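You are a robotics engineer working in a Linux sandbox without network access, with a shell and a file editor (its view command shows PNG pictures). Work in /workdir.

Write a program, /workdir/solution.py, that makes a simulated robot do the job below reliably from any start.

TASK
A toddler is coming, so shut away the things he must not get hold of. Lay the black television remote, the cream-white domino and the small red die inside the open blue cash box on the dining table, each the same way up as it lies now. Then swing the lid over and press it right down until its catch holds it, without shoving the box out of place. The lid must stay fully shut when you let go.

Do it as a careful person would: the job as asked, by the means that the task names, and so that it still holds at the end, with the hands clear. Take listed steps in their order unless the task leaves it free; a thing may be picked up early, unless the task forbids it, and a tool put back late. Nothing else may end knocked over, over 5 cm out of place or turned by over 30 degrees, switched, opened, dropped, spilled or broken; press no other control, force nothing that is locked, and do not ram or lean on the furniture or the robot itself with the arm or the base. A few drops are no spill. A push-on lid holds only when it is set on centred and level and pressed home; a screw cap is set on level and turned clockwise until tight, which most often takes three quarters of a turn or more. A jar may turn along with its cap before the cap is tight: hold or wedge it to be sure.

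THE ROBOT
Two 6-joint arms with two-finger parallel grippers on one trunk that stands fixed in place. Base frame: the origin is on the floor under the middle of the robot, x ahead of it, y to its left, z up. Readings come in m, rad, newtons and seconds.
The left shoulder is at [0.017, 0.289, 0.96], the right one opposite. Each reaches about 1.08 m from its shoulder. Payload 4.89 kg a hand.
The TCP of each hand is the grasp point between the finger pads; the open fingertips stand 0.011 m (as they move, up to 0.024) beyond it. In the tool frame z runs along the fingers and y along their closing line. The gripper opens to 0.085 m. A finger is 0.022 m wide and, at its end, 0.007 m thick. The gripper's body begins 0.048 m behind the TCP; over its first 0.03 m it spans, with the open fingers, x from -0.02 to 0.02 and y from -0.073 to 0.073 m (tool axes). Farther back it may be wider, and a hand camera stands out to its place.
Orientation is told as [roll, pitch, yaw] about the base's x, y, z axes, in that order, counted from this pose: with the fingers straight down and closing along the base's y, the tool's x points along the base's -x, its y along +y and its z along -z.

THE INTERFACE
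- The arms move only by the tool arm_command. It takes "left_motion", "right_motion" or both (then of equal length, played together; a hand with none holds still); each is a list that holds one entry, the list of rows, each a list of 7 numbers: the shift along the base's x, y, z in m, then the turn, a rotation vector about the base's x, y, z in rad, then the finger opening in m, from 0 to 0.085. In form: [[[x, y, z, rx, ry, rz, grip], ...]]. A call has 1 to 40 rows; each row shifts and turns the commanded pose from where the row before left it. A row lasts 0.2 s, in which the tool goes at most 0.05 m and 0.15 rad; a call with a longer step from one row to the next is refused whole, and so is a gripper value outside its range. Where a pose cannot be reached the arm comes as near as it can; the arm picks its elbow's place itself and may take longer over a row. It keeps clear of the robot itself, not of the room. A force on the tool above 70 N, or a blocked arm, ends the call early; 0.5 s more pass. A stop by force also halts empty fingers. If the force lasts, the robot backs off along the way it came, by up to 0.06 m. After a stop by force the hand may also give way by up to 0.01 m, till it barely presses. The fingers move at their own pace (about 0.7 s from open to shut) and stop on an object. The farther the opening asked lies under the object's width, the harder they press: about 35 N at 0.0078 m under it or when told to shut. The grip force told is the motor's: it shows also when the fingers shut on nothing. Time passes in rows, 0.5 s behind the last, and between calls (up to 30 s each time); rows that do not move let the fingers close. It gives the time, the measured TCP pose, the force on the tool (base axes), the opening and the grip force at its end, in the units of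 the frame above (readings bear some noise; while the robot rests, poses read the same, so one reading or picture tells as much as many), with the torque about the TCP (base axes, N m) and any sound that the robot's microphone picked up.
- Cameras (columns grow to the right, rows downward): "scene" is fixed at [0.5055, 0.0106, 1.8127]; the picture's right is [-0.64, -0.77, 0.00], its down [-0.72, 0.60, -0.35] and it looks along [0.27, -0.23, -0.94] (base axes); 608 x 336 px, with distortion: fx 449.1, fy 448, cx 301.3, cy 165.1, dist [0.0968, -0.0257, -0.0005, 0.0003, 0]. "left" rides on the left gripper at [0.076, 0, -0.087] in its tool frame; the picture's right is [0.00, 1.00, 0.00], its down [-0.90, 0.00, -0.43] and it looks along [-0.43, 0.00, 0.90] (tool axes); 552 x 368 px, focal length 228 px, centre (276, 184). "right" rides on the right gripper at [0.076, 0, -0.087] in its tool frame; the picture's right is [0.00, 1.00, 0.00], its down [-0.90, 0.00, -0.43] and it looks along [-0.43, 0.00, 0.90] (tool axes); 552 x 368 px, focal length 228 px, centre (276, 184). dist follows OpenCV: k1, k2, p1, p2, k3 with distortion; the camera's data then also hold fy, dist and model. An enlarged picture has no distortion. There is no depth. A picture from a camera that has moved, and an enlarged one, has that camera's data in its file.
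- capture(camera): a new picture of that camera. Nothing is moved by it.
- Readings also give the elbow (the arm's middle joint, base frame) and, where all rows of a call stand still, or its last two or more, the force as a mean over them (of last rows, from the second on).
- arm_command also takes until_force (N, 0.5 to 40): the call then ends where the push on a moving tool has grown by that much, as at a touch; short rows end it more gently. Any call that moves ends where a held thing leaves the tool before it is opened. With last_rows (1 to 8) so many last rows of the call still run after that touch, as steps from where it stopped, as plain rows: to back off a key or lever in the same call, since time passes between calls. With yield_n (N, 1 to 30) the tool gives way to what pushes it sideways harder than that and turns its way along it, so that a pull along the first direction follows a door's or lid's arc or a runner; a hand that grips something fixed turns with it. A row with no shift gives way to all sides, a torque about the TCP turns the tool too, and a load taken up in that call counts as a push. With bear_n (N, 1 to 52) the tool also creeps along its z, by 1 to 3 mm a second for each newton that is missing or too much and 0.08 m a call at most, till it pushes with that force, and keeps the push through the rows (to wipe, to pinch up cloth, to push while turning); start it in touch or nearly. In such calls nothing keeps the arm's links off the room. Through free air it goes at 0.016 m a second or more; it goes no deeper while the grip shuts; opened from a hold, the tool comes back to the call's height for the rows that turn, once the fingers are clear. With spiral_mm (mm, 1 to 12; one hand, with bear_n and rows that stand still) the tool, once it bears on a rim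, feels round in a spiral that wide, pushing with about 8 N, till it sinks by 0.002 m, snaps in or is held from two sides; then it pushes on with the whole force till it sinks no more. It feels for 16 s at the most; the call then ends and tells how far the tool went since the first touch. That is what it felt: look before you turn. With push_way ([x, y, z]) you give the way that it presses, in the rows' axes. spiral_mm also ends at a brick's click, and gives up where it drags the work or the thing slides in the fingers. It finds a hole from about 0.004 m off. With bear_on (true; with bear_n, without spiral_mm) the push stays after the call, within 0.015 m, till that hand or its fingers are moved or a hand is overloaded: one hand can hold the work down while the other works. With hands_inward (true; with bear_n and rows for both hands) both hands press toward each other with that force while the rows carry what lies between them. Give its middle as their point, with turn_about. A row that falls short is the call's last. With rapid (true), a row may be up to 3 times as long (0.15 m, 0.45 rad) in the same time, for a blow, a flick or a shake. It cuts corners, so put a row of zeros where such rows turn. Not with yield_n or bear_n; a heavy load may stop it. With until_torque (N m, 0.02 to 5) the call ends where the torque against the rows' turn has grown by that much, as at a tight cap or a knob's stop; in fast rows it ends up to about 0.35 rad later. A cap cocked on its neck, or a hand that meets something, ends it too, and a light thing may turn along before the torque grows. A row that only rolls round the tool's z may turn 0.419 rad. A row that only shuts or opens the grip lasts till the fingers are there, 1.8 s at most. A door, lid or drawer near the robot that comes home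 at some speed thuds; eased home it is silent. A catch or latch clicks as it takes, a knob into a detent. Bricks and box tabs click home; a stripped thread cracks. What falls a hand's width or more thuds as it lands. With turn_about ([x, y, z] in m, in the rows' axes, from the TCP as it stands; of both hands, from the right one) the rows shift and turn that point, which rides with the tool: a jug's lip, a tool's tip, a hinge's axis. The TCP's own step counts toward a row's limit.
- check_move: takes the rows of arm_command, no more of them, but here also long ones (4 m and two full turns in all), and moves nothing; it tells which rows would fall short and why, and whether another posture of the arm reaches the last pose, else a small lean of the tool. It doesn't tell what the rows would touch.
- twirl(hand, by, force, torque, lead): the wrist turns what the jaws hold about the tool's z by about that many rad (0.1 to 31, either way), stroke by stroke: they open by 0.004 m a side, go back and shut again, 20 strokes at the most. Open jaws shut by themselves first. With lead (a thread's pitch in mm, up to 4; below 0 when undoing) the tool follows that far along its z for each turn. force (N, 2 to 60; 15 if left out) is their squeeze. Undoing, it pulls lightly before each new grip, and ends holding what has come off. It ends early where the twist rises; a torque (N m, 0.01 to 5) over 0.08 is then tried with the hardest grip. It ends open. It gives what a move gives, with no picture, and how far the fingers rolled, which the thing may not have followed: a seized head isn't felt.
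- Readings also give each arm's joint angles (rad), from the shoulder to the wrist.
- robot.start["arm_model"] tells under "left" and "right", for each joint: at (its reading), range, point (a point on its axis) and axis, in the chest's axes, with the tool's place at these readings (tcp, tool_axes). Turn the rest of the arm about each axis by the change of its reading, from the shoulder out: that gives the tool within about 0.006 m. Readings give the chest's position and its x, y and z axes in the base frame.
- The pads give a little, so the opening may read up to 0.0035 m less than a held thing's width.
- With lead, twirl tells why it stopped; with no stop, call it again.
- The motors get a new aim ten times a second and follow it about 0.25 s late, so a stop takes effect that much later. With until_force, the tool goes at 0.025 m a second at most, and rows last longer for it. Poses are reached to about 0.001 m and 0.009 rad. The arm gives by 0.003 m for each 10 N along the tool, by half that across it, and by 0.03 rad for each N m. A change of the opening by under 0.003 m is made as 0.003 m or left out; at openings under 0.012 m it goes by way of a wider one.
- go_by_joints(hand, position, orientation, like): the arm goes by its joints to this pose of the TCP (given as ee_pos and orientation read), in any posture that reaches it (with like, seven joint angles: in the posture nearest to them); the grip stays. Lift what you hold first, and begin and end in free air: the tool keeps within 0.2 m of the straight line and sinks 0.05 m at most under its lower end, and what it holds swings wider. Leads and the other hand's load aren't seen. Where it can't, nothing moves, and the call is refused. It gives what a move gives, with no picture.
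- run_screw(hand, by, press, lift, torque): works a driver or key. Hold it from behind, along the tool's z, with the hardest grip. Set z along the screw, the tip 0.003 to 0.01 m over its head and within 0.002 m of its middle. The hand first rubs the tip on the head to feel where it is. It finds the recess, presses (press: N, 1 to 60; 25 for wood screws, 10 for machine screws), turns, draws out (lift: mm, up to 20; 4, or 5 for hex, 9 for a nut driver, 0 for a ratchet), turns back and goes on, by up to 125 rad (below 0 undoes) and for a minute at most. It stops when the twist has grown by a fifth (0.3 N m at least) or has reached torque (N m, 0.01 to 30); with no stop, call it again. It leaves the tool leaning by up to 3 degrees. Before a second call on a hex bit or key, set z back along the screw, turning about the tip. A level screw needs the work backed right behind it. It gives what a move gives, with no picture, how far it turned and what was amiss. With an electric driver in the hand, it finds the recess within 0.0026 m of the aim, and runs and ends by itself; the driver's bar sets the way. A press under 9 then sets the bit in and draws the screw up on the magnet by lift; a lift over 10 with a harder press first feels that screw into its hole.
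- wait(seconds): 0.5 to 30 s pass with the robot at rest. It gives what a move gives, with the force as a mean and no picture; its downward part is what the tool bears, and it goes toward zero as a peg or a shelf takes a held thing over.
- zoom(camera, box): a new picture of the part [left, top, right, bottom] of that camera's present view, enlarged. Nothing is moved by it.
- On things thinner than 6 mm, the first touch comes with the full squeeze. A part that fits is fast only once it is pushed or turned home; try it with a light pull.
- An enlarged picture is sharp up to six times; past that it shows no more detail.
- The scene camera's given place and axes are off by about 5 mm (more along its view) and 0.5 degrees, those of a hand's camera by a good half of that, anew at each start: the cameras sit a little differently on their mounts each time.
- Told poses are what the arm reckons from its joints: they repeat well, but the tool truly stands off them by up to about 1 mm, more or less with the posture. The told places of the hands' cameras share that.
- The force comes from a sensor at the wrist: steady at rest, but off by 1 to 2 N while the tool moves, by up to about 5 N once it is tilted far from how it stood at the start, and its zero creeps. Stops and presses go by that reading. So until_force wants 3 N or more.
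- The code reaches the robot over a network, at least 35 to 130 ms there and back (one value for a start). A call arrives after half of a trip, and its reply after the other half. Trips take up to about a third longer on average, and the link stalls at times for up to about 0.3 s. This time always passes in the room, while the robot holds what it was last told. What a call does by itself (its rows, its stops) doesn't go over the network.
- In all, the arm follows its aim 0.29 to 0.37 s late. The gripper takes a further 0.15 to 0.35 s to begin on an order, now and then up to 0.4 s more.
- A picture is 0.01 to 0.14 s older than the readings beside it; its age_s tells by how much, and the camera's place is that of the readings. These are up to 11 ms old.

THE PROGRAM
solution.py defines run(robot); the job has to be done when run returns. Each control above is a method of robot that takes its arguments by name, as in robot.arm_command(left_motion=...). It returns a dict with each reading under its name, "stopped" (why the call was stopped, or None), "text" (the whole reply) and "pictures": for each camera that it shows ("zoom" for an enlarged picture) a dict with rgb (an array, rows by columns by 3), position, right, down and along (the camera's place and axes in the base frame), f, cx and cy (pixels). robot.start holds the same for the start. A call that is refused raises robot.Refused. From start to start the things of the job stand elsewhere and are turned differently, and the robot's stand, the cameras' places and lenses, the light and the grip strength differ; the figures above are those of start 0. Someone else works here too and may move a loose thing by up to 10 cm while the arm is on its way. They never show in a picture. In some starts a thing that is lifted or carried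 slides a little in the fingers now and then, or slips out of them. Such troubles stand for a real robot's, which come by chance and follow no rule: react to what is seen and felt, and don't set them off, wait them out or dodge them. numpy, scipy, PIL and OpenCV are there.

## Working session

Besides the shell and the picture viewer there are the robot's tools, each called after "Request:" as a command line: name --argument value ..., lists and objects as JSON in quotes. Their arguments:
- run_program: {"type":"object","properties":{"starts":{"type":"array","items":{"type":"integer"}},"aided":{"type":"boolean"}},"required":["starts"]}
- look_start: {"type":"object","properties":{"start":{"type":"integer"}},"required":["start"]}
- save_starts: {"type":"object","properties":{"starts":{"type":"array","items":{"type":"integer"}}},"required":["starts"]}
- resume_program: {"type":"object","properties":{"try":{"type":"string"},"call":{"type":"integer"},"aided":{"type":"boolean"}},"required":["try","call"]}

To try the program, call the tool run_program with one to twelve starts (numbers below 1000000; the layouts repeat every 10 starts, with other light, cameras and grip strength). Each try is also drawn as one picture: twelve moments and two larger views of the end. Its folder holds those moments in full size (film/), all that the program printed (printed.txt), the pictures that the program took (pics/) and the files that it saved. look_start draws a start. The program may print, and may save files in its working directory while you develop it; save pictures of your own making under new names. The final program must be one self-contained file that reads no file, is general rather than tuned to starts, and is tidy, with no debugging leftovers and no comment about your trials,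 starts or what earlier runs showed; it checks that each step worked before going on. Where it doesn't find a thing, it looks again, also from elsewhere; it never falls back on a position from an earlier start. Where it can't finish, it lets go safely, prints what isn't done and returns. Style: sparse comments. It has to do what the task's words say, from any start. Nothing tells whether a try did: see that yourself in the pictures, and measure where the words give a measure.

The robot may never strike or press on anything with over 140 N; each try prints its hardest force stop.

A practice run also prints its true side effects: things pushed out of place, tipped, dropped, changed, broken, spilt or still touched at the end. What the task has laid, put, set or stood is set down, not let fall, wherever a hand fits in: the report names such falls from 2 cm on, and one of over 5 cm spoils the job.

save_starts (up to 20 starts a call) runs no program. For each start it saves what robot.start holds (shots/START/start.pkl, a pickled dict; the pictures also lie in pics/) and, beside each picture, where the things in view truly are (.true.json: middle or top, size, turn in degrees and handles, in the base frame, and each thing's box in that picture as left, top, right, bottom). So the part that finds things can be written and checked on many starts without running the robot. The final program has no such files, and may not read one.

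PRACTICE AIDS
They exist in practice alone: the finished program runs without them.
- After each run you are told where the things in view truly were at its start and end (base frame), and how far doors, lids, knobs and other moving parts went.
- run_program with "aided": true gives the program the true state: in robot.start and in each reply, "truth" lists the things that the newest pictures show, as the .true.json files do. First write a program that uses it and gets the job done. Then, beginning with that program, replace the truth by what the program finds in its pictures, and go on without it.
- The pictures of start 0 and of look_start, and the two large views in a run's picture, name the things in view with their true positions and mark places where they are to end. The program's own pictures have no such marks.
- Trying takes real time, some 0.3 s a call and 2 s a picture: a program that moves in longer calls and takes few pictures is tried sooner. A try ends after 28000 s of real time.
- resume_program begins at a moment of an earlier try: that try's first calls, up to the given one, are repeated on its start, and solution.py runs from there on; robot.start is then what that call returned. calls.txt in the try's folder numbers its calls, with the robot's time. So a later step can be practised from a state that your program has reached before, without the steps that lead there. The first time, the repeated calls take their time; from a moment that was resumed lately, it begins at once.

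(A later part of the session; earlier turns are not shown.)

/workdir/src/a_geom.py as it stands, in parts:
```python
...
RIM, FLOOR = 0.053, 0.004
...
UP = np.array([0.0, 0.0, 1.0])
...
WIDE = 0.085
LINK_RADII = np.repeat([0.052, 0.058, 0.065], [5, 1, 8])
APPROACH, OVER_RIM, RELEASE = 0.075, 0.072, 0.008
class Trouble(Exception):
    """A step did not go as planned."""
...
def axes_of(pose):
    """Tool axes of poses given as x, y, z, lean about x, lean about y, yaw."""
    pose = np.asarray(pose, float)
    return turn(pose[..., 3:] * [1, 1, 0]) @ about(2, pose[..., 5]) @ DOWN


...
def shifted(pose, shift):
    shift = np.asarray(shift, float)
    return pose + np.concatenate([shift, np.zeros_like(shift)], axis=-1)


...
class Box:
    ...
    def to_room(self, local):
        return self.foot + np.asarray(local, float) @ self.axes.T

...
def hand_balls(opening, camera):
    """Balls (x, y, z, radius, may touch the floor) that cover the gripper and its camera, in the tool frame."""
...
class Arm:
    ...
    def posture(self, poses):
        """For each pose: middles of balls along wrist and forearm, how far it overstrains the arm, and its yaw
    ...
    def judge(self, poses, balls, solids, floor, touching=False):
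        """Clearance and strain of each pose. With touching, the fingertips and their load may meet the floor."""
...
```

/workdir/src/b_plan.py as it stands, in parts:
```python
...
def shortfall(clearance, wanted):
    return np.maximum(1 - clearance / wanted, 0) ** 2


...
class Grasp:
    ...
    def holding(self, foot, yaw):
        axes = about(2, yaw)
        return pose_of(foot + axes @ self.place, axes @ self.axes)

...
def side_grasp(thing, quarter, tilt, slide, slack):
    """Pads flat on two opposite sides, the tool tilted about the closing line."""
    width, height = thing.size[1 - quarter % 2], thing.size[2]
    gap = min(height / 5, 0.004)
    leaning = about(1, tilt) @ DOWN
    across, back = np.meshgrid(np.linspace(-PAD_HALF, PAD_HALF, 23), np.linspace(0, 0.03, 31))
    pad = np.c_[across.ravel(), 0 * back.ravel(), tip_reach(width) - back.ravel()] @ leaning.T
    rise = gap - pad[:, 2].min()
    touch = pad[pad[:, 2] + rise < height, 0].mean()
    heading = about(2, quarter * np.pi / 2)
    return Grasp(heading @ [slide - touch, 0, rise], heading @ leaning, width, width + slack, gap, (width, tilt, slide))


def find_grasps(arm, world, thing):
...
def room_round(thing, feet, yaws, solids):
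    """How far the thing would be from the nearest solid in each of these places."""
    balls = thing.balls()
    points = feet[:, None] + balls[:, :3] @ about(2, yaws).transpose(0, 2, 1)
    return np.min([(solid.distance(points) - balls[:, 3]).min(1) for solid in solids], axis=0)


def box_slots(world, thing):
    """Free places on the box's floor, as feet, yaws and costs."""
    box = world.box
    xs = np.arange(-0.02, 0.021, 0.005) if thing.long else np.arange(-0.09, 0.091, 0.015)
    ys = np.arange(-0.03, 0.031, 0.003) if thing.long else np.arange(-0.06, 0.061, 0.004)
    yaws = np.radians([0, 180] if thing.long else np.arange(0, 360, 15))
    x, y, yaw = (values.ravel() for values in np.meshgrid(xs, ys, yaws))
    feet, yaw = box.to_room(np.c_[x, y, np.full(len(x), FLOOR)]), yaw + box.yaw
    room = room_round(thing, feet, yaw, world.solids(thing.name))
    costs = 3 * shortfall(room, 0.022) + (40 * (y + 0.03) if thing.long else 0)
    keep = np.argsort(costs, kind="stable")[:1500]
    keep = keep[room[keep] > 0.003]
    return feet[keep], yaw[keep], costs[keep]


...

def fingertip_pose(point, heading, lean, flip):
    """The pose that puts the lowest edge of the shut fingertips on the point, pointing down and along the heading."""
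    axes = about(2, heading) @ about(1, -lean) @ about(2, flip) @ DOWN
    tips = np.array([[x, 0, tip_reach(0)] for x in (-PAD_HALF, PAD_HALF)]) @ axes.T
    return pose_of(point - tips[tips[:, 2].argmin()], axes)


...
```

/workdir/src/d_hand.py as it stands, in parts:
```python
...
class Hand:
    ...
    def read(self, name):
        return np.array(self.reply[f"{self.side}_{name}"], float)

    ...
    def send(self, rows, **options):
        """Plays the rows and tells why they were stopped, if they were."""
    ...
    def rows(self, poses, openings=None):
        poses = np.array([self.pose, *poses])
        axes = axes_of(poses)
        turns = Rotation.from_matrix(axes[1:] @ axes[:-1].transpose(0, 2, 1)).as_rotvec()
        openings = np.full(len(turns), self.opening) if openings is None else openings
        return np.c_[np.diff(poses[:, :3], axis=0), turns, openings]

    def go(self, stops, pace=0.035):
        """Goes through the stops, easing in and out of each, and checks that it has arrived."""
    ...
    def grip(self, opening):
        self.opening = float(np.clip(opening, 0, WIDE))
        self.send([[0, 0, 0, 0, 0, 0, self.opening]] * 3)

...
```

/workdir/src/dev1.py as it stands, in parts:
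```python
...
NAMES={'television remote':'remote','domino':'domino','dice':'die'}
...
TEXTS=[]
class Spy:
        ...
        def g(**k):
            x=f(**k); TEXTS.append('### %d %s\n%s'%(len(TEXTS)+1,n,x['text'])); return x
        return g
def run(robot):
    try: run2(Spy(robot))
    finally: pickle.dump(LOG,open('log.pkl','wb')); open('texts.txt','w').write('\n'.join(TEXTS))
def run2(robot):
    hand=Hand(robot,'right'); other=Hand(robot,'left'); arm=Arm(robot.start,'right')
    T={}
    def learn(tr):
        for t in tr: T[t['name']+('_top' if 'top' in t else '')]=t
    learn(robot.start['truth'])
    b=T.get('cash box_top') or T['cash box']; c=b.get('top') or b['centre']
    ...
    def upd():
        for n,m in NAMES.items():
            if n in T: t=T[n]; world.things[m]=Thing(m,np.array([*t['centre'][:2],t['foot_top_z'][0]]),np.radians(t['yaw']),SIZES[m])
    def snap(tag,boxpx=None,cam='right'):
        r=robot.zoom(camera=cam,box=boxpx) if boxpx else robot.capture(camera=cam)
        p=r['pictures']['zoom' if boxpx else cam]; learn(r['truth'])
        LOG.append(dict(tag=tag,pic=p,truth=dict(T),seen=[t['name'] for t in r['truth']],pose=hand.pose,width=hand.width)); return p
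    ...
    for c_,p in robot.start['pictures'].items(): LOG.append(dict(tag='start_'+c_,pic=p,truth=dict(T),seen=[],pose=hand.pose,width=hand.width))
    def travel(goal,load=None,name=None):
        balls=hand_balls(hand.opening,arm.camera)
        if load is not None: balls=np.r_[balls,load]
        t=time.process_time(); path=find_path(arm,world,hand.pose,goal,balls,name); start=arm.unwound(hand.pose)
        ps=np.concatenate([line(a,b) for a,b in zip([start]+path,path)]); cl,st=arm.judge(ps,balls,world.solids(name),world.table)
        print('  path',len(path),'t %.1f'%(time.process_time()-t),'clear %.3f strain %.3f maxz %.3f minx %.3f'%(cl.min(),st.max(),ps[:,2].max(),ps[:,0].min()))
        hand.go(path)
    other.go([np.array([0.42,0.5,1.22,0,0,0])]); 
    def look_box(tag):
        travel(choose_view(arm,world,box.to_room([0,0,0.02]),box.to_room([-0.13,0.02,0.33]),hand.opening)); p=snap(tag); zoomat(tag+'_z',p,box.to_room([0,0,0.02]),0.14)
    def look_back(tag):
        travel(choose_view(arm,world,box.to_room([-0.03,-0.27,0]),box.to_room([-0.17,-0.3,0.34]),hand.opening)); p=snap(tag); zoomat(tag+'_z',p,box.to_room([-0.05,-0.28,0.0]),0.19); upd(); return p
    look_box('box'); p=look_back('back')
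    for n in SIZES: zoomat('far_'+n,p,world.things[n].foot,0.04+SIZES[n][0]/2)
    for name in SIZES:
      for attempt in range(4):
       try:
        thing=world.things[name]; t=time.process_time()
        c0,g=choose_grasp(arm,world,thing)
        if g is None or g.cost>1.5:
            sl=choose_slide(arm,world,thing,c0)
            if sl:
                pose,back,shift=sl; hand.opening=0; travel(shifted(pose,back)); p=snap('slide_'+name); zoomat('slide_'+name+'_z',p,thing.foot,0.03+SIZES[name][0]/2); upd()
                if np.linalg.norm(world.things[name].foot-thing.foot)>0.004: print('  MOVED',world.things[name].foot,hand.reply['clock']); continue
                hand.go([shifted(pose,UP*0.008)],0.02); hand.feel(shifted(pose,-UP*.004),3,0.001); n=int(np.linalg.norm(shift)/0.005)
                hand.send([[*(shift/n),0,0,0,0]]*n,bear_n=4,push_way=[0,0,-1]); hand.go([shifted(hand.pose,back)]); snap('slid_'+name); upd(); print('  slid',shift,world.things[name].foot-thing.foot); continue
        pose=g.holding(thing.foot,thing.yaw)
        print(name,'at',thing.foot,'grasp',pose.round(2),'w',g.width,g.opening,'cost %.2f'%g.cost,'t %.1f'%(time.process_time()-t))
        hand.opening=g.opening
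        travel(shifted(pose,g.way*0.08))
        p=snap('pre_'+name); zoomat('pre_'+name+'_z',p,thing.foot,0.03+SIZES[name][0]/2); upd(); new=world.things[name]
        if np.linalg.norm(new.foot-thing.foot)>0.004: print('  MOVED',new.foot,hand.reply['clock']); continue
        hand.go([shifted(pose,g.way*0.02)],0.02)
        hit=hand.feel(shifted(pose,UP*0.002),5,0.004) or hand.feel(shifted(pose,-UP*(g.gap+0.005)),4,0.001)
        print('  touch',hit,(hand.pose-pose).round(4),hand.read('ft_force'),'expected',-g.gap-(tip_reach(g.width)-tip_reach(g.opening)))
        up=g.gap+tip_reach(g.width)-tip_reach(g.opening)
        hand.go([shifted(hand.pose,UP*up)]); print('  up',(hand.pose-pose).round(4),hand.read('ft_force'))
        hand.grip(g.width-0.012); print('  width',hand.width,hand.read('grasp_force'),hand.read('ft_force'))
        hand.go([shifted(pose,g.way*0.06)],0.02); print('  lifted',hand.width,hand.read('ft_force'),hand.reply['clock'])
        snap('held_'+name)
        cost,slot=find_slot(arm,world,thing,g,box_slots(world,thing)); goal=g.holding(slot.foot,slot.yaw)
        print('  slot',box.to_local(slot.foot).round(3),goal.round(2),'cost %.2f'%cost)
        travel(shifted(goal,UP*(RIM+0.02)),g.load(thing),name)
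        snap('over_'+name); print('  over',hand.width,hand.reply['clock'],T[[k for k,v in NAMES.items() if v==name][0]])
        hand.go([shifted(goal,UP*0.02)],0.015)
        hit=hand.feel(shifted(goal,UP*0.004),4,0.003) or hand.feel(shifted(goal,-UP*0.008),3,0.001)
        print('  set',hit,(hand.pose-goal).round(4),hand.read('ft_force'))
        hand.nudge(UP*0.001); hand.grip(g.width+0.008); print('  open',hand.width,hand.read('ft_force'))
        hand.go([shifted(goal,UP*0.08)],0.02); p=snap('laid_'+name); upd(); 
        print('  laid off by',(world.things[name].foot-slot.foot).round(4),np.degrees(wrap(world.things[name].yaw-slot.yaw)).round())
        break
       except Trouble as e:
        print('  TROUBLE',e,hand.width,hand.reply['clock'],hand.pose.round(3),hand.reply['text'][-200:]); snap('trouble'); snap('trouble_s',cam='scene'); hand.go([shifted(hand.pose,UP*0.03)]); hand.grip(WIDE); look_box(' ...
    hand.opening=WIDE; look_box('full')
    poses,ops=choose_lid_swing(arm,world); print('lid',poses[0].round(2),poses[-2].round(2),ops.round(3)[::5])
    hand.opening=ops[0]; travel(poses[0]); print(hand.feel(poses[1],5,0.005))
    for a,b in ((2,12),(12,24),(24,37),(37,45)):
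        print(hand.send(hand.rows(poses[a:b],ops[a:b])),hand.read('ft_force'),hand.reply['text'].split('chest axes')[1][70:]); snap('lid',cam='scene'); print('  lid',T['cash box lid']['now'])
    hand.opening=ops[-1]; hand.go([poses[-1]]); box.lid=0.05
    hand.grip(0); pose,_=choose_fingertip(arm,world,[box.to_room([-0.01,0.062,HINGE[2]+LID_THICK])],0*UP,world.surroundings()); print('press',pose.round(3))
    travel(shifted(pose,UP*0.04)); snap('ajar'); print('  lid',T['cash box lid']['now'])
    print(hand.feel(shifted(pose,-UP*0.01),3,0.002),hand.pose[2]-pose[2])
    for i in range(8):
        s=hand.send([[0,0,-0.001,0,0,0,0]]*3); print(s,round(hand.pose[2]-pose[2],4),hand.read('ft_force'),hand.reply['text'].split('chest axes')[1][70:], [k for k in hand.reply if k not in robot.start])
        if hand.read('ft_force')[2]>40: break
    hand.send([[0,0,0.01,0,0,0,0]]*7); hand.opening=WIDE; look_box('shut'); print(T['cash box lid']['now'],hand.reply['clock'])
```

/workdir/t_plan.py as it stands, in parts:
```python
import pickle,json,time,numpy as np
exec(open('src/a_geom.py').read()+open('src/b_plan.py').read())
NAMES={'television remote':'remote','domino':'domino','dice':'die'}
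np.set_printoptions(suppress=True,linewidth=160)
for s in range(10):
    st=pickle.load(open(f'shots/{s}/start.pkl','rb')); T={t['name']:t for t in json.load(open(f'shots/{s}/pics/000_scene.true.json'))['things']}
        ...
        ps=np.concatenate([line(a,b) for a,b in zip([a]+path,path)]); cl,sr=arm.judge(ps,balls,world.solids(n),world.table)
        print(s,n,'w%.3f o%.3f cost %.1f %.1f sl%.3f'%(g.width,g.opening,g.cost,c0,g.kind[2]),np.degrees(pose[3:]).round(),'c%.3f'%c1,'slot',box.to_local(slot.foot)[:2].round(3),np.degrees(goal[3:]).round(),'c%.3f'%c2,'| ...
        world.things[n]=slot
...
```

```bash
cd /workdir && python - <<'E'
s=open('src/a_geom.py').read()
s=s.replace("np.repeat([0.052, 0.058, 0.065], [5, 1, 8])","np.repeat([0.052, 0.058, 0.064], [5, 1, 8])")
open('src/a_geom.py','w').write(s)
s=open('src/b_plan.py').read()
a=s.index("def box_slots"); b=s.index("def fingertip_pose")
s=s[:a]+'''def rate_spots(world, thing, spots):
    """Feet, yaws and crowding costs of spots on the box's floor, given as x, y and yaw in the box's frame."""
    box = world.box
    feet, yaws = box.to_room(np.c_[spots[:, :2], np.full(len(spots), FLOOR)]), spots[:, 2] + box.yaw
    room = room_round(thing, feet, yaws, world.solids(thing.name))
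    costs = 4 * shortfall(room, 0.018) + 1000 * np.maximum(0.003 - room, 0)
    # The remote goes lengthwise toward the hinge, which leaves the others a strip along the front.
    return feet, yaws, costs + thing.long * 40 * np.maximum(spots[:, 1] + 0.01, 0)


def free_spots(world, thing):
    xs = np.arange(-0.02, 0.021, 0.005) if thing.long else np.arange(-0.1, 0.101, 0.01)
    yaws = np.radians([0, 180] if thing.long else np.arange(0, 360, 15))
    spots = np.stack(np.meshgrid(xs, np.arange(-0.06, 0.061, 0.008), yaws), axis=-1).reshape(-1, 3)
    feet, yaws, costs = rate_spots(world, thing, spots)
    return [values[costs < 6] for values in (spots, feet, yaws, costs)]


def find_slot(arm, world, thing, grasp, free):
    """The best place in the box for this grasp, as cost and the thing as it would lie there."""
    balls, solids = hand_balls(grasp.width + RELEASE, arm.camera), world.solids(thing.name)

    def add_reach(feet, yaws, costs):
        poses = grasp.holding(feet, yaws)
        near = np.flatnonzero(arm.posture(poses)[1] + arm.posture(shifted(poses, UP * OVER_RIM))[1] == 0)
        totals = np.full(len(poses), np.inf)
        if len(near):
            clearance = arm.judge(poses[near], balls, solids, feet[0, 2], touching=True)[0]
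            totals[near] = costs[near] + 6 * shortfall(clearance, 0.016) + 1000 * np.maximum(0.002 - clearance, 0)
        return totals + 0.04 * poses[:, 5] ** 2

    spots, *rating = free
    if not len(spots):
        return np.inf, None
    costs = add_reach(*rating)
    random = np.random.default_rng(0)
    for scale in (1.0, 0.6, 0.3):
        spots = np.repeat(spots[costs.argsort()[:6]], 30, axis=0)
        spots[1:] += scale * random.normal(size=spots[1:].shape) * [0.004, 0.003, 0.1 * (not thing.long)]
        feet, yaws, costs = rate_spots(world, thing, spots)
        costs = add_reach(feet, yaws, costs)
    best = costs.argmin()
    return (costs[best], replace(thing, foot=feet[best], yaw=yaws[best])) if costs[best] < 9 else (np.inf, None)


def choose_grasp(arm, world, thing):
    """Cost and grasp that are best for both taking the thing and laying it in the box."""
    free = free_spots(world, thing)
    slot_costs, best_cost, best = {}, np.inf, None
    for grasp in find_grasps(arm, world, thing):
        if grasp.cost >= best_cost:
            break
        if grasp.kind not in slot_costs:
            slot_costs[grasp.kind] = find_slot(arm, world, thing, grasp, free)[0]
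        if grasp.cost + slot_costs[grasp.kind] < best_cost:
            best_cost, best = grasp.cost + slot_costs[grasp.kind], grasp
    return best_cost, best


'''+s[b:]
s=s.replace("(width, tilt, slide))","(width, round(abs(tilt), 3), slide * np.sign(tilt or 1)))")
open('src/b_plan.py','w').write(s)
s=open('t_plan.py').read().replace('box_slots','free_spots').replace("import pickle","import os; os.environ['OPENBLAS_NUM_THREADS']='1'\nimport sys,pickle").replace("range(10)","range(int(sys.argv[1]),10,2)").replace("'c%.3f'%c2","'c%.3f r%.3f'%(c2,room_round(th,slot.foot[None],np.array([slot.yaw]),world.solids(n))[0])")
open('t_plan.py','w').write(s)
E
sed -i 's/(width, round(abs(tilt), 3), slide \* np.sign(tilt or 1)))/(width, tilt, slide))/' src/b_plan.py
python t_plan.py 0 > a.txt & python t_plan.py 1 > b.txt; wait; cat a.txt b.txt
```

```text
0 remote w0.046 o0.064 cost 1.0 1.4 sl-0.015 [30. -4. 82.] c0.036 slot [-0.014 -0.006] [ -0. -30.  -0.] c0.014 r0.016 | path c0.021 s0.000 z1.077 x0.800 t 0.9 0.8
   slide 5.0 [-0.  -0.1  0. ] [ 26. -15.  60.] [0.02442652]
0 domino w0.048 o0.066 cost 0.1 1.0 sl0.000 [-6.  8. 38.] c0.021 slot [-0.05   0.044] [-10.   0.  90.] c0.011 r0.015 | path c0.022 s0.000 z1.013 x0.690 t 1.8 0.6
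0 die w0.016 o0.034 cost 0.6 1.9 sl0.000 [ 38.  13. -71.] c0.031 slot [-0.058 -0.056] [-40.  -1.  91.] c0.009 r0.015 | path c0.025 s0.000 z0.915 x0.695 t 0.9 0.7
  lid [ 0.79 -0.23  1.01  0.   -0.35  0.  ] [ 0.8  -0.    0.89 -0.67 -0.38  0.13]
2 remote w0.046 o0.064 cost 1.8 2.0 sl-0.030 [ 21.  21. 135.] c0.038 slot [-0.011 -0.005] [ -0. -30.  -0.] c0.015 r0.019 | path c0.026 s0.000 z1.070 x0.731 t 9.7 0.8
   slide inf [-0.071 -0.071  0.   ] [ 28. -28.  45.] [0.02197021]
2 domino w0.048 o0.066 cost 0.1 3.5 sl0.000 [  1. -10.   3.] c0.027 slot [-0.054  0.045] [-10.  -1. -82.] c0.005 r0.011 | path c0.024 s0.000 z0.894 x0.694 t 1.5 0.6
2 die w0.016 o0.034 cost 0.2 2.4 sl0.000 [ -3.  -4. 140.] c0.035 slot [-0.07 -0.05] [  5.   0. -89.] c0.007 r0.013 | path c0.021 s0.000 z1.066 x0.810 t 0.7 0.7
  lid [ 0.78 -0.18  1.01  0.   -0.35  0.  ] [ 0.78  0.05  0.89 -0.67 -0.38  0.13]
4 remote w0.046 o0.064 cost 1.8 2.0 sl-0.030 [-14. -27. -27.] c0.017 slot [-0.011 -0.005] [ -0. -30.  -0.] c0.015 r0.019 | path c0.023 s0.000 z1.068 x0.798 t 8.1 0.7
4 domino w0.048 o0.066 cost 0.4 7.8 sl0.000 [ 25. -17.  56.] c0.023 slot [-0.053  0.049] [ 25. -17.  57.] c0.001 r0.008 | path c0.021 s0.000 z0.907 x0.690 t 0.3 0.6
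4 die w0.016 o0.034 cost 0.1 2.2 sl0.000 [  5.   0. -89.] c0.036 slot [-0.069 -0.05 ] [  5.  -0. -91.] c0.008 r0.013 | path c0.024 s0.000 z1.051 x0.703 t 0.7 0.7
  lid [ 0.78 -0.18  1.01  0.   -0.35  0.  ] [ 0.78  0.05  0.89 -0.67 -0.38  0.13]
6 remote w0.046 o0.064 cost 0.9 1.2 sl-0.015 [ -2. -30.  -4.] c0.020 slot [-0.011 -0.005] [ -0. -30.  -0.] c0.015 r0.018 | path c0.024 s0.000 z1.068 x0.847 t 0.7 0.8
6 domino w0.048 o0.066 cost 0.0 2.1 sl0.000 [-1. 10.  4.] c0.043 slot [-0.051  0.043] [-10.  -1.  94.] c0.009 r0.011 | path c0.021 s0.000 z0.943 x0.744 t 0.7 0.6
6 die w0.016 o0.034 cost 0.9 2.5 sl0.000 [  42.  -17. -112.] c0.019 slot [-0.057 -0.056] [-45.  -4.  95.] c0.008 r0.015 | path c0.024 s0.000 z1.067 x0.852 t 0.4 0.8
  lid [ 0.84 -0.28  1.01  0.   -0.35  0.  ] [ 0.85 -0.05  0.89 -0.67 -0.38  0.13]
8 remote w0.046 o0.064 cost 1.1 1.4 sl-0.015 [ 30.   5. 100.] c0.038 slot [-0.014 -0.007] [ -0. -30.  -0.] c0.013 r0.016 | path c0.027 s0.000 z1.072 x0.845 t 1.4 0.8
8 domino w0.048 o0.066 cost 0.0 1.0 sl0.000 [-2. 10. 12.] c0.043 slot [-0.048  0.044] [-10.   0.  90.] c0.010 r0.015 | path c0.026 s0.000 z1.065 x0.777 t 0.9 0.7
8 die w0.016 o0.034 cost 0.6 1.9 sl0.000 [ 36.  18. -64.] c0.031 slot [-0.06  -0.056] [-40.   0.  90.] c0.009 r0.015 | path c0.021 s0.000 z0.897 x0.690 t 0.9 0.7
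  lid [ 0.79 -0.23  1.01  0.   -0.35  0.  ] [ 0.8  -0.    0.89 -0.67 -0.38  0.13]
1 remote w0.046 o0.064 cost 1.3 6.6 sl-0.030 [  8.   6. -53.] c0.035 slot [-0.022 -0.02 ] [ 0. 10.  0.] c0.003 r0.008 | path c0.024 s0.000 z1.066 x0.777 t 1.1 0.7
1 domino w0.024 o0.042 cost 0.6 2.3 sl0.000 [35.  3. 95.] c0.022 slot [-0.053  0.041] [ 21. -28.  36.] c0.008 r0.015 | path c0.024 s0.000 z0.900 x0.691 t 0.3 0.6
1 die w0.016 o0.034 cost 0.4 4.2 sl0.000 [ 24.   8. 108.] c0.028 slot [-0.012  0.028] [-21. -14. -56.] c0.004 r0.014 | path c0.023 s0.000 z0.898 x0.703 t 0.4 0.6
  lid [ 0.78 -0.18  1.01  0.   -0.35  0.  ] [ 0.78  0.05  0.89 -0.67 -0.38  0.13]
3 remote w0.046 o0.064 cost 1.6 1.8 sl-0.030 [29. -8. 75.] c0.038 slot [-0.011 -0.005] [  0. -30.   0.] c0.015 r0.019 | path c0.026 s0.000 z1.072 x0.825 t 9.6 0.7
3 domino w0.048 o0.066 cost 0.2 3.6 sl0.000 [-7.  8. 41.] c0.018 slot [-0.055  0.045] [-10.  -1.  98.] c0.005 r0.012 | path c0.021 s0.000 z1.005 x0.690 t 0.6 0.6
3 die w0.016 o0.034 cost 0.0 2.7 sl0.000 [ 0. -0. 10.] c0.020 slot [-0.071 -0.055] [  0.  -0. -90.] c0.006 r0.016 | path c0.024 s0.000 z1.065 x0.809 t 0.4 0.6
  lid [ 0.78 -0.18  1.01  0.   -0.35  0.  ] [ 0.78  0.05  0.89 -0.67 -0.38  0.13]
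5 remote w0.046 o0.064 cost 1.5 2.1 sl0.030 [-2. 30.  4.] c0.025 slot [-0.011 -0.005] [ -0. -30. 180.] c0.015 r0.019 | path c0.024 s0.000 z1.069 x0.802 t 7.0 0.8
5 domino w0.048 o0.066 cost 0.1 3.5 sl0.000 [ -8.  -7. -49.] c0.031 slot [-0.054  0.044] [-10.  -1. -83.] c0.005 r0.011 | path c0.023 s0.000 z1.063 x0.778 t 0.8 0.6
5 die w0.016 o0.034 cost 0.0 2.2 sl0.000 [-1.  5. 17.] c0.041 slot [-0.07 -0.05] [  5.   0. -90.] c0.007 r0.013 | path c0.021 s0.000 z1.064 x0.804 t 0.7 0.6
  lid [ 0.78 -0.18  1.01  0.   -0.35  0.  ] [ 0.78  0.05  0.89 -0.67 -0.38  0.13]
7 remote w0.046 o0.064 cost 1.1 1.4 sl-0.015 [ 28.  11. 111.] c0.038 slot [-0.014 -0.006] [  0. -30.   0.] c0.014 r0.016 | path c0.021 s0.000 z1.010 x0.690 t 1.0 0.7
   slide 6.1 [-0.  -0.1  0. ] [30. -0. 90.] [0.02738553]
7 domino w0.048 o0.066 cost 0.1 1.1 sl0.000 [ 10.   2. -78.] c0.022 slot [-0.048  0.044] [-10.   0.  90.] c0.010 r0.015 | path c0.021 s0.000 z0.896 x0.690 t 1.9 0.7
7 die w0.016 o0.034 cost 0.6 1.8 sl0.000 [-14.  38.  20.] c0.031 slot [-0.063 -0.056] [-40.  -0.  90.] c0.009 r0.015 | path c0.024 s0.000 z0.950 x0.691 t 0.8 0.6
  lid [ 0.79 -0.23  1.01  0.   -0.35  0.  ] [ 0.8  -0.    0.89 -0.67 -0.38  0.13]
9 remote w0.046 o0.064 cost 1.0 1.3 sl-0.015 [30. -2. 86.] c0.038 slot [-0.014 -0.006] [ -0. -30.  -0.] c0.014 r0.016 | path c0.026 s0.000 z1.071 x0.816 t 1.3 0.8
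   slide 7.7 [-0.038 -0.092  0.   ] [ 35. -20.  60.] [0.03172911]
9 domino w0.048 o0.066 cost 0.0 1.0 sl0.000 [  2.  10. -14.] c0.043 slot [-0.05   0.044] [-10.   0.  90.] c0.011 r0.014 | path c0.023 s0.000 z0.898 x0.691 t 2.0 0.6
9 die w0.016 o0.034 cost 0.8 2.0 sl0.000 [-37. -15. 112.] c0.027 slot [-0.062 -0.056] [-40.  -0.  90.] c0.009 r0.016 | path c0.023 s0.000 z1.067 x0.818 t 0.8 0.7
  lid [ 0.79 -0.23  1.01  0.   -0.35  0.  ] [ 0.8  -0.    0.89 -0.67 -0.38  0.13]
```

```bash
cd /workdir && sed -i 's/if g is None or g.cost>1.5/if c0>4.2/' t_plan.py src/dev1.py && sed -i 's/box_slots/free_spots/' src/dev1.py && python - <<'E'
s=open('src/dev1.py').read()
s=s.replace("""        hand.go([shifted(pose,g.way*0.02)],0.02)
""","""        hand.go([shifted(pose,g.way*0.028)],0.02); p=snap('hover_'+name); upd()
        if np.linalg.norm(world.things[name].foot-thing.foot)>0.004: print('  MOVED late',world.things[name].foot,hand.reply['clock']); hand.go([shifted(pose,g.way*0.08)]); look_back('back_m'); continue
""")
s=s.replace("""        hand.go([shifted(pose,g.way*0.06)],0.02); print(""","""        if abs(hand.width-g.width)>0.004: raise Trouble('missed')
        snap('gripped_'+name)
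        hand.go([shifted(pose,g.way*0.06)],0.02); print(""")
s=s.replace("""        snap('held_'+name)
""","""        snap('held_'+name); inhand(name,g,thing)
""")
s=s.replace("""print('  over',hand.width,hand.reply['clock'],T[[k for k,v in NAMES.items() if v==name][0]])""","""print('  over',hand.width,hand.reply['clock']); inhand(name,g,thing)""")
s=s.replace("""    other.go(""","""    def inhand(name,g,thing):
        t=T[[k for k,v in NAMES.items() if v==name][0]]; P=hand.pose; loc=(np.array(t['centre'])-P[:3])@axes_of(P); exp=(UP*thing.size[2]/2-g.place)@g.axes
        print('  INHAND',name,((loc-exp)*1000).round(1),'tilt',t.get('tilt'))
    other.go(""")
s=s.replace("""hand.reply['text'][-200:]); snap('trouble'); snap('trouble_s',cam='scene'); hand.go([shifted(hand.pose,UP*0.03)]); hand.grip(WIDE); look_box('box_t'); look_back('back_t'); print""","""); snap('trouble'); snap('trouble_s',cam='scene'); hand.grip(hand.width+0.01); hand.go([shifted(hand.pose,UP*0.04)]); hand.grip(WIDE); look_box('box_t'); look_back('back_t'); print""")
a=s.index("    for a,b in ((2,12)"); b=s.index("    hand.opening=ops[-1]")
s=s[:a]+"    print(hand.send(hand.rows(poses[2:-1],ops[2:-1])),hand.reply.get('heard'))\n"+s[b:]
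a=s.index("    for i in range(8):"); b=s.index("    hand.send([[0,0,0.01")
s=s[:a]+"    hand.send([[0,0,-0.001,0,0,0,0]]*15); print(hand.read('ft_force'),hand.reply.get('heard'))\n"+s[b:]
s=s.replace("        print('  path',len(path)","        if 0: print('  path',len(path)")
s=s.replace("""def run(robot):
    try: run2(Spy(robot))
    finally: """,'''def run(robot):
    try: run2(Spy(robot))
    finally:
        for t in TEXTS:
            for l in t.split('\\n'):
                if 'leant' in l or 'heard' in l: print(t.split('\\n')[0],l)
        ''')
open('src/dev1.py','w').write(s)
E
tail -22 src/dev1.py | cut -c1-200; cat src/a_geom.py src/b_plan.py src/d_hand.py src/dev1.py > solution.py; python -c "import solution"
```

```text
        print('  slot',box.to_local(slot.foot).round(3),goal.round(2),'cost %.2f'%cost)
        travel(shifted(goal,UP*(RIM+0.02)),g.load(thing),name)
        snap('over_'+name); print('  over',hand.width,hand.reply['clock']); inhand(name,g,thing)
        hand.go([shifted(goal,UP*0.02)],0.015)
        hit=hand.feel(shifted(goal,UP*0.004),4,0.003) or hand.feel(shifted(goal,-UP*0.008),3,0.001)
        print('  set',hit,(hand.pose-goal).round(4),hand.read('ft_force'))
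        hand.nudge(UP*0.001); hand.grip(g.width+0.008); print('  open',hand.width,hand.read('ft_force'))
        hand.go([shifted(goal,UP*0.08)],0.02); p=snap('laid_'+name); upd(); 
        print('  laid off by',(world.things[name].foot-slot.foot).round(4),np.degrees(wrap(world.things[name].yaw-slot.yaw)).round())
        break
       except Trouble as e:
        print('  TROUBLE',e,hand.width,hand.reply['clock'],hand.pose.round(3),); snap('trouble'); snap('trouble_s',cam='scene'); hand.grip(hand.width+0.01); hand.go([shifted(hand.pose,UP*0.04)]); hand
    hand.opening=WIDE; look_box('full')
    poses,ops=choose_lid_swing(arm,world); print('lid',poses[0].round(2),poses[-2].round(2),ops.round(3)[::5])
    hand.opening=ops[0]; travel(poses[0]); print(hand.feel(poses[1],5,0.005))
    print(hand.send(hand.rows(poses[2:-1],ops[2:-1])),hand.reply.get('heard'))
    hand.opening=ops[-1]; hand.go([poses[-1]]); box.lid=0.05
    hand.grip(0); pose,_=choose_fingertip(arm,world,[box.to_room([-0.01,0.062,HINGE[2]+LID_THICK])],0*UP,world.surroundings()); print('press',pose.round(3))
    travel(shifted(pose,UP*0.04)); snap('ajar'); print('  lid',T['cash box lid']['now'])
    print(hand.feel(shifted(pose,-UP*0.01),3,0.002),hand.pose[2]-pose[2])
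    hand.send([[0,0,-0.001,0,0,0,0]]*15); print(hand.read('ft_force'),hand.reply.get('heard'))
    hand.send([[0,0,0.01,0,0,0,0]]*7); hand.opening=WIDE; look_box('shut'); print(T['cash box lid']['now'],hand.reply['clock'])
```

Request:
run_program --starts '[26,27,28,29,30,31,32,33,34,35]' --aided true

```text
start 26: the program ran to its end; ended at 188 s after 92 calls; force stops 0; side effects: none; picture: runs/009_start26/film.png
truly, at the start (base frame, m): television remote middle [0.884, -0.546, 0.799], turned 176.0 degrees; cash box top [0.93, -0.13, 0.794], turned 180.0 degrees; domino middle [0.793, -0.454, 0.794], turned -86.0 degrees; dice middle [0.887, -0.303, 0.798], turned -112.0 degrees; cash box lid middle [0.93, -0.26, 0.924], turned to 105.0 degrees (shut 0.0, open 105.0)
truly, at the end (base frame, m): television remote middle [0.92, -0.136, 0.803], turned 180.0 degrees; cash box top [0.93, -0.13, 0.794], turned 180.0 degrees; domino middle [0.88, -0.089, 0.798], turned 5.0 degrees; cash box lid middle [0.93, -0.128, 0.866], turned to -0.0 degrees (shut 0.0, open 105.0); cash box middle [0.93, -0.13, 0.816], turned 180.0 degrees; glass bowl middle [1.16, -0.36, 0.874], turned 180.0 degrees
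truly, parts that move: cash box lid turns from 0 (shut) to 105 (open) degrees: 105 at the start, -0 to 105 on the way, -0 at the end; television remote power key slides from 0 (shut) to 2 (open) mm: -0 at the start, -0 to -0 on the way, -0 at the end; television remote channel up key slides from 0 (shut) to 2 (open) mm: -0 at the start, -0 to -0 on the way, -0 at the end; television remote channel down key slides from 0 (shut) to 2 (open) mm: -0 at the start, -0 to -0 on the way, -0 at the end; television remote volume key slides from 0 (shut) to 2 (open) mm: -0 at the start, -0 to -0 on the way, -0 at the end
remote at [ 0.884 -0.546  0.79 ] grasp [ 0.86 -0.54  0.82 -0.04 -0.52 -0.07] w 0.046 0.064 cost 0.95 t 0.7
  touch False [ 0.0002  0.0003 -0.0073  0.0009 -0.0005 -0.0017] [-0.2 -0.4  3.4] expected -0.0073029864006378615
  up [-0.0003  0.0004 -0.0016  0.0026  0.0014 -0.0039] [ 0.4 -0.6 -0.7]
  width 0.0459 23.4 [ 0.2 -0.9 -0.9]
  lifted 0.0459 [ 0.3 -1.1 -1.8] 30.8
  INHAND remote [-0.7 -0.9 -0.9] tilt 0
  slot [-0.011 -0.005  0.004] [ 0.9  -0.13  0.82 -0.   -0.52 -0.  ] cost 0.22
  over 0.0459 38.5
  INHAND remote [-1.  -0.6 -1.3] tilt 1
  set True [ 0.0002 -0.0003 -0.0014  0.0021 -0.0024  0.0005] [ 0.4 -0.6  0.1]
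  open 0.0543 [ 0.3 -0.5 -0.5]
  laid off by [ 0.0012 -0.001   0.    ] 0.0
domino at [ 0.793 -0.454  0.79 ] grasp [ 0.79 -0.45  0.81 -0.01  0.17  0.07] w 0.048 0.066 cost 0.04 t 0.7
  touch False [-0.0002  0.0003 -0.0062  0.0002 -0.0035  0.0002] [-0.7  0.1  2. ] expected -0.005704254028558297
  up [-0.0002  0.0002 -0.001   0.0002 -0.0035  0.0002] [-0.3  0.1 -0.3]
  width 0.048 23.7 [-0.3 -0.1 -0.2]
  lifted 0.048 [-0.1  0.5 -0.6] 69.7
  INHAND domino [ 0.6 -0.5 -0.8] tilt 0
  slot [-0.051  0.043  0.004] [ 0.88 -0.09  0.82 -0.17 -0.01  1.65] cost 1.84
  over 0.048 77.4
  INHAND domino [ 1.1 -0.6  2.4] tilt 3
  set True [ 0.0006  0.0001  0.0023  0.0037 -0.0021  0.0024] [0.1 0.1 1.2]
  open 0.0561 [ 0.  -0.1 -0.1]
  laid off by [ 0.0008 -0.0016  0.    ] 0.0
die at [ 0.887 -0.303  0.79 ] grasp [ 0.88 -0.31  0.82  0.73 -0.29 -1.95] w 0.016 0.034 cost 0.94 t 0.4
  touch True [-0.0003 -0.0003 -0.0044  0.0057 -0.0008  0.0018] [ 0.8 -0.7  0. ] expected -0.0042752621957651196
  up [-0.0002 -0.0003 -0.0007  0.0033 -0.0014  0.0019] [ 0.8 -1.1 -0.5]
  width 0.0159 23.6 [ 0.7 -1.1 -1. ]
  lifted 0.0159 [ 0.9 -0.4 -1.6] 114.6
  INHAND die [ 0.6  1.1 -0.9] tilt 0
  slot [-0.05  -0.056  0.004] [ 0.88 -0.18  0.82 -0.78 -0.08  1.67] cost 1.87
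  over 0.0159 130.1
  INHAND die [ 1.  -0.5  0.7] tilt 0
  set True [-0.0002 -0.0004 -0.0006 -0.0016 -0.0007  0.0107] [-2.  -1.   0.8]
  open 0.024 [-1.8 -0.9  0.2]
  laid off by [-0.0004 -0.0017  0.    ] 0.0
lid [ 0.84 -0.28  1.07  0.   -0.35  0.  ] [ 0.85 -0.05  0.89 -0.67 -0.38  0.13] [0.053 0.048 0.049 0.052 0.055 0.059 0.064 0.073 0.076 0.076]
False
None None
press [ 0.926 -0.066  0.898  0.045 -0.169  0.262]
  lid -0.0
True -0.0002590033951519466
[-0.6 -0.9 23.3] None
-0.0 187.5
### 81 arm_command heard: click

start 27: the program ran to its end; ended at 202 s after 100 calls; force stops 0; side effects: none; picture: runs/009_start27/film.png
truly, at the start (base frame, m): television remote middle [0.737, -0.28, 0.799], turned 111.0 degrees; cash box top [0.88, -0.08, 0.794], turned -180.0 degrees; domino middle [0.886, -0.238, 0.794], turned 12.0 degrees; dice middle [0.722, -0.485, 0.798], turned 20.0 degrees; cash box lid middle [0.88, -0.21, 0.924], turned to 105.0 degrees (shut 0.0, open 105.0); television remote power key middle [0.712, -0.217, 0.81], slid to -0.0 (shut 0.0, open 0.002); television remote channel up key middle [0.724, -0.247, 0.81], slid to -0.0 (shut 0.0, open 0.002); television remote channel down key middle [0.736, -0.278, 0.81], slid to -0.0 (shut 0.0, open 0.002)
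truly, at the end (base frame, m): television remote middle [0.866, -0.086, 0.803], turned 1.0 degrees; cash box top [0.88, -0.08, 0.794], turned -180.0 degrees; dice middle [0.821, -0.137, 0.802], turned 91.0 degrees; cash box lid middle [0.88, -0.078, 0.866], turned to -0.0 degrees (shut 0.0, open 105.0); television remote volume key middle [0.835, -0.087, 0.814], slid to -0.0 (shut 0.0, open 0.002); television remote channel down key middle [0.868, -0.086, 0.814], slid to -0.0 (shut 0.0, open 0.002); television remote channel up key middle [0.901, -0.086, 0.814], slid to -0.0 (shut 0.0, open 0.002); cash box middle [0.88, -0.08, 0.816], turned -180.0 degrees; television remote power key middle [0.934, -0.086, 0.814], slid to -0.0 (shut 0.0, open 0.002); glass bowl middle [1.11, -0.31, 0.874], turned -180.0 degrees
truly, parts that move: cash box lid turns from 0 (shut) to 105 (open) degrees: 105 at the start, -0 to 105 on the way, -0 at the end; television remote power key slides from 0 (shut) to 2 (open) mm: -0 at the start, -0 to -0 on the way, -0 at the end; television remote channel up key slides from 0 (shut) to 2 (open) mm: -0 at the start, -0 to -0 on the way, -0 at the end; television remote channel down key slides from 0 (shut) to 2 (open) mm: -0 at the start, -0 to -0 on the way, -0 at the end; television remote volume key slides from 0 (shut) to 2 (open) mm: -0 at the start, -0 to -0 on the way, -0 at the end
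remote at [ 0.737 -0.28   0.79 ] grasp [ 0.74 -0.3   0.82  0.49  0.19  1.94] w 0.046 0.064 cost 1.11 t 1.0
  touch False [ 0.0006  0.0007 -0.0069  0.0033 -0.0045  0.0018] [0.2 0.5 2.3] expected -0.0073029864006378615
  up [ 0.0009  0.0005 -0.0011  0.004  -0.0065  0.0013] [-0.9 -0.3 -1. ]
  width 0.0459 20.7 [-0.8 -0.6 -0.8]
  lifted 0.0459 [-0.5 -0.3 -2.5] 33.1
  INHAND remote [-0.8 -0.1 -1. ] tilt 0
  slot [-0.014 -0.006  0.004] [ 0.84 -0.09  0.82  0.   -0.52  0.  ] cost 0.34
  over 0.0459 42.4
  INHAND remote [-0.   0.3 -1.2] tilt 1
  set True [ 0.0003 -0.0001 -0.0007 -0.0005 -0.0034  0.0059] [0.  0.5 0. ]
  open 0.0543 [-0.1 -0.1  0.4]
  laid off by [0.     0.0005 0.    ] 1.0
  slid [-2.22044605e-17 -1.00000000e-01  0.00000000e+00] [ 0.    -0.098  0.   ]
domino at [ 0.886 -0.336  0.79 ] grasp [ 0.89 -0.34  0.81  0.17  0.04 -1.36] w 0.048 0.066 cost 0.14 t 0.8
  touch False [-0.0002 -0.0004 -0.0059  0.0046 -0.005  -0.0051] [0.2 0.1 3.6] expected -0.005704254028558297
  up [-0.0003 -0.0004 -0.0016  0.005  -0.0068 -0.0043] [-0.6 -0.6 -0.9]
  width 0.0479 20.9 [-0.1 -0.4 -0.5]
  lifted 0.0479 [-1.1 -0.1 -0.7] 93.9
  INHAND domino [ 0.6 -0.1 -2.2] tilt 0
  slot [-0.049  0.044  0.004] [ 0.83 -0.03  0.82 -0.17  0.    1.57] cost 0.95
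  over 0.0479 105.0
  INHAND domino [-0.9  0.5 -2.2] tilt 1
  set True [-0.0002 -0.0006 -0.0015 -0.0035 -0.0021 -0.0051] [ 0.2 -0.2  0.5]
  open 0.056 [ 0.2 -0.3 -0.1]
  laid off by [ 0.0001 -0.0004  0.    ] 0.0
die at [ 0.722 -0.485  0.79 ] grasp [ 0.73 -0.48  0.82 -0.24  0.66  0.35] w 0.016 0.034 cost 0.59 t 0.8
  touch True [ 0.0001 -0.0005 -0.0042  0.0012 -0.005  -0.0075] [-0.4 -0.3  0. ] expected -0.0042752621957651196
  up [ 0.0001 -0.0005  0.0001  0.0004 -0.0053 -0.0088] [ 0.2 -0.2 -0.7]
  width 0.016 20.7 [ 0.3  0.  -0.8]
  lifted 0.016 [-0.5 -0.7 -0.8] 136.8
  INHAND die [ 0.4 -0.1  0.2] tilt 1
  slot [-0.059 -0.056  0.004] [ 0.82 -0.13  0.82 -0.7  -0.02  1.6 ] cost 1.33
  over 0.016 147.4
  INHAND die [0.1 0.1 0.6] tilt 0
  set True [-0.0001 -0.0002  0.0002 -0.0041  0.008  -0.0009] [ 0.3 -0.1  0.6]
  open 0.0241 [ 0.8 -0.6  0. ]
  laid off by [ 0.0003 -0.0007  0.    ] -0.0
lid [ 0.79 -0.23  1.07  0.   -0.35  0.  ] [ 0.8  -0.    0.89 -0.67 -0.38  0.13] [0.053 0.048 0.049 0.052 0.055 0.059 0.064 0.073 0.076 0.076]
False
None None
press [ 0.877 -0.018  0.898  0.    -0.175  0.   ]
  lid -0.0
True 4.099660484813139e-05
[-2.1 -1.3 24.9] None
-0.0 201.6
### 89 arm_command heard: click

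start 28: the program ran to its end; ended at 186 s after 93 calls; force stops 0; side effects: none; picture: runs/009_start28/film.png
truly, at the start (base frame, m): television remote middle [0.908, -0.4, 0.799], turned -80.0 degrees; cash box top [0.88, -0.08, 0.794], turned -180.0 degrees; domino middle [0.785, -0.354, 0.794], turned 102.0 degrees; dice middle [0.7, -0.351, 0.798], turned 26.0 degrees; cash box lid middle [0.88, -0.21, 0.924], turned to 105.0 degrees (shut 0.0, open 105.0)
truly, at the end (base frame, m): television remote middle [0.865, -0.087, 0.803], turned 180.0 degrees; cash box top [0.88, -0.08, 0.794], turned -180.0 degrees; domino middle [0.833, -0.036, 0.798], turned 180.0 degrees; dice middle [0.822, -0.136, 0.802], turned -180.0 degrees; cash box lid middle [0.88, -0.078, 0.866], turned to -0.0 degrees (shut 0.0, open 105.0); cash box middle [0.88, -0.08, 0.816], turned -180.0 degrees; glass bowl middle [1.11, -0.31, 0.874], turned -180.0 degrees
truly, parts that move: cash box lid turns from 0 (shut) to 105 (open) degrees: 105 at the start, -0 to 105 on the way, -0 at the end; television remote volume key slides from 0 (shut) to 2 (open) mm: -0 at the start, -0 to -0 on the way, -0 at the end; television remote channel down key slides from 0 (shut) to 2 (open) mm: -0 at the start, -0 to -0 on the way, -0 at the end; television remote channel up key slides from 0 (shut) to 2 (open) mm: -0 at the start, -0 to -0 on the way, -0 at the end; television remote power key slides from 0 (shut) to 2 (open) mm: -0 at the start, -0 to -0 on the way, -0 at the end
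remote at [ 0.908 -0.4    0.79 ] grasp [ 0.91 -0.42  0.82  0.52  0.09  1.75] w 0.046 0.064 cost 1.05 t 1.2
  touch True [-0.0003  0.0004 -0.007  -0.0035 -0.0008 -0.0003] [ 1.1 -2.2  2.7] expected -0.0073029864006378615
  up [-0.0004  0.0001  0.0002 -0.0032 -0.0029 -0.0009] [ 0.8 -2.8  1.4]
  width 0.0461 44.9 [ 1.1 -2.7  1. ]
  lifted 0.0461 [ 1.2 -2.8  0.2] 34.0
  INHAND remote [-0.1  0.  -0.3] tilt 0
  slot [-0.014 -0.007  0.004] [ 0.85 -0.09  0.82 -0.   -0.52 -0.  ] cost 0.33
  over 0.0461 44.6
  INHAND remote [ 0.3  0.3 -0.2] tilt 0
  set True [-0.0003  0.0001  0.0002 -0.0031  0.0016 -0.0025] [0.6 0.2 0.1]
  open 0.0539 [ 1.2  0.  -0.2]
  laid off by [-0.0014 -0.0004  0.    ] 0.0
domino at [ 0.785 -0.354  0.79 ] grasp [ 0.79 -0.35  0.81 -0.04  0.17  0.21] w 0.048 0.066 cost 0.04 t 0.8
  touch True [ 0.001  -0.0003 -0.0057  0.0013  0.0038 -0.0006] [-0.4  0.4  1. ] expected -0.005704254028558297
  up [ 0.0011  0.0001 -0.0002  0.0013  0.0038 -0.0006] [ 0.8  0.3 -0.3]
  width 0.0481 44.8 [ 0.4  0.8 -0.9]
  lifted 0.0481 [ 1.1  0.2 -0.3] 74.8
  INHAND domino [0.6 0.4 0.4] tilt 1
  slot [-0.047  0.044  0.004] [ 0.83 -0.03  0.82 -0.17  0.    1.57] cost 0.92
  over 0.0481 82.2
  INHAND domino [0.6 0.5 0.3] tilt 0
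  set True [ 0.0001  0.0004  0.     -0.0054  0.0042 -0.0013] [-0.5  1.1  0.7]
  open 0.0568 [0.4 0.9 0.1]
  laid off by [ 0.0003 -0.0003  0.    ] 0.0
die at [ 0.7   -0.351  0.79 ] grasp [ 0.7  -0.36  0.82  0.63  0.31 -1.12] w 0.016 0.034 cost 0.63 t 0.9
  touch True [ 0.0003  0.0004 -0.0042 -0.0034 -0.0002  0.0043] [ 1.  -2.7  2.4] expected -0.0042752621957651196
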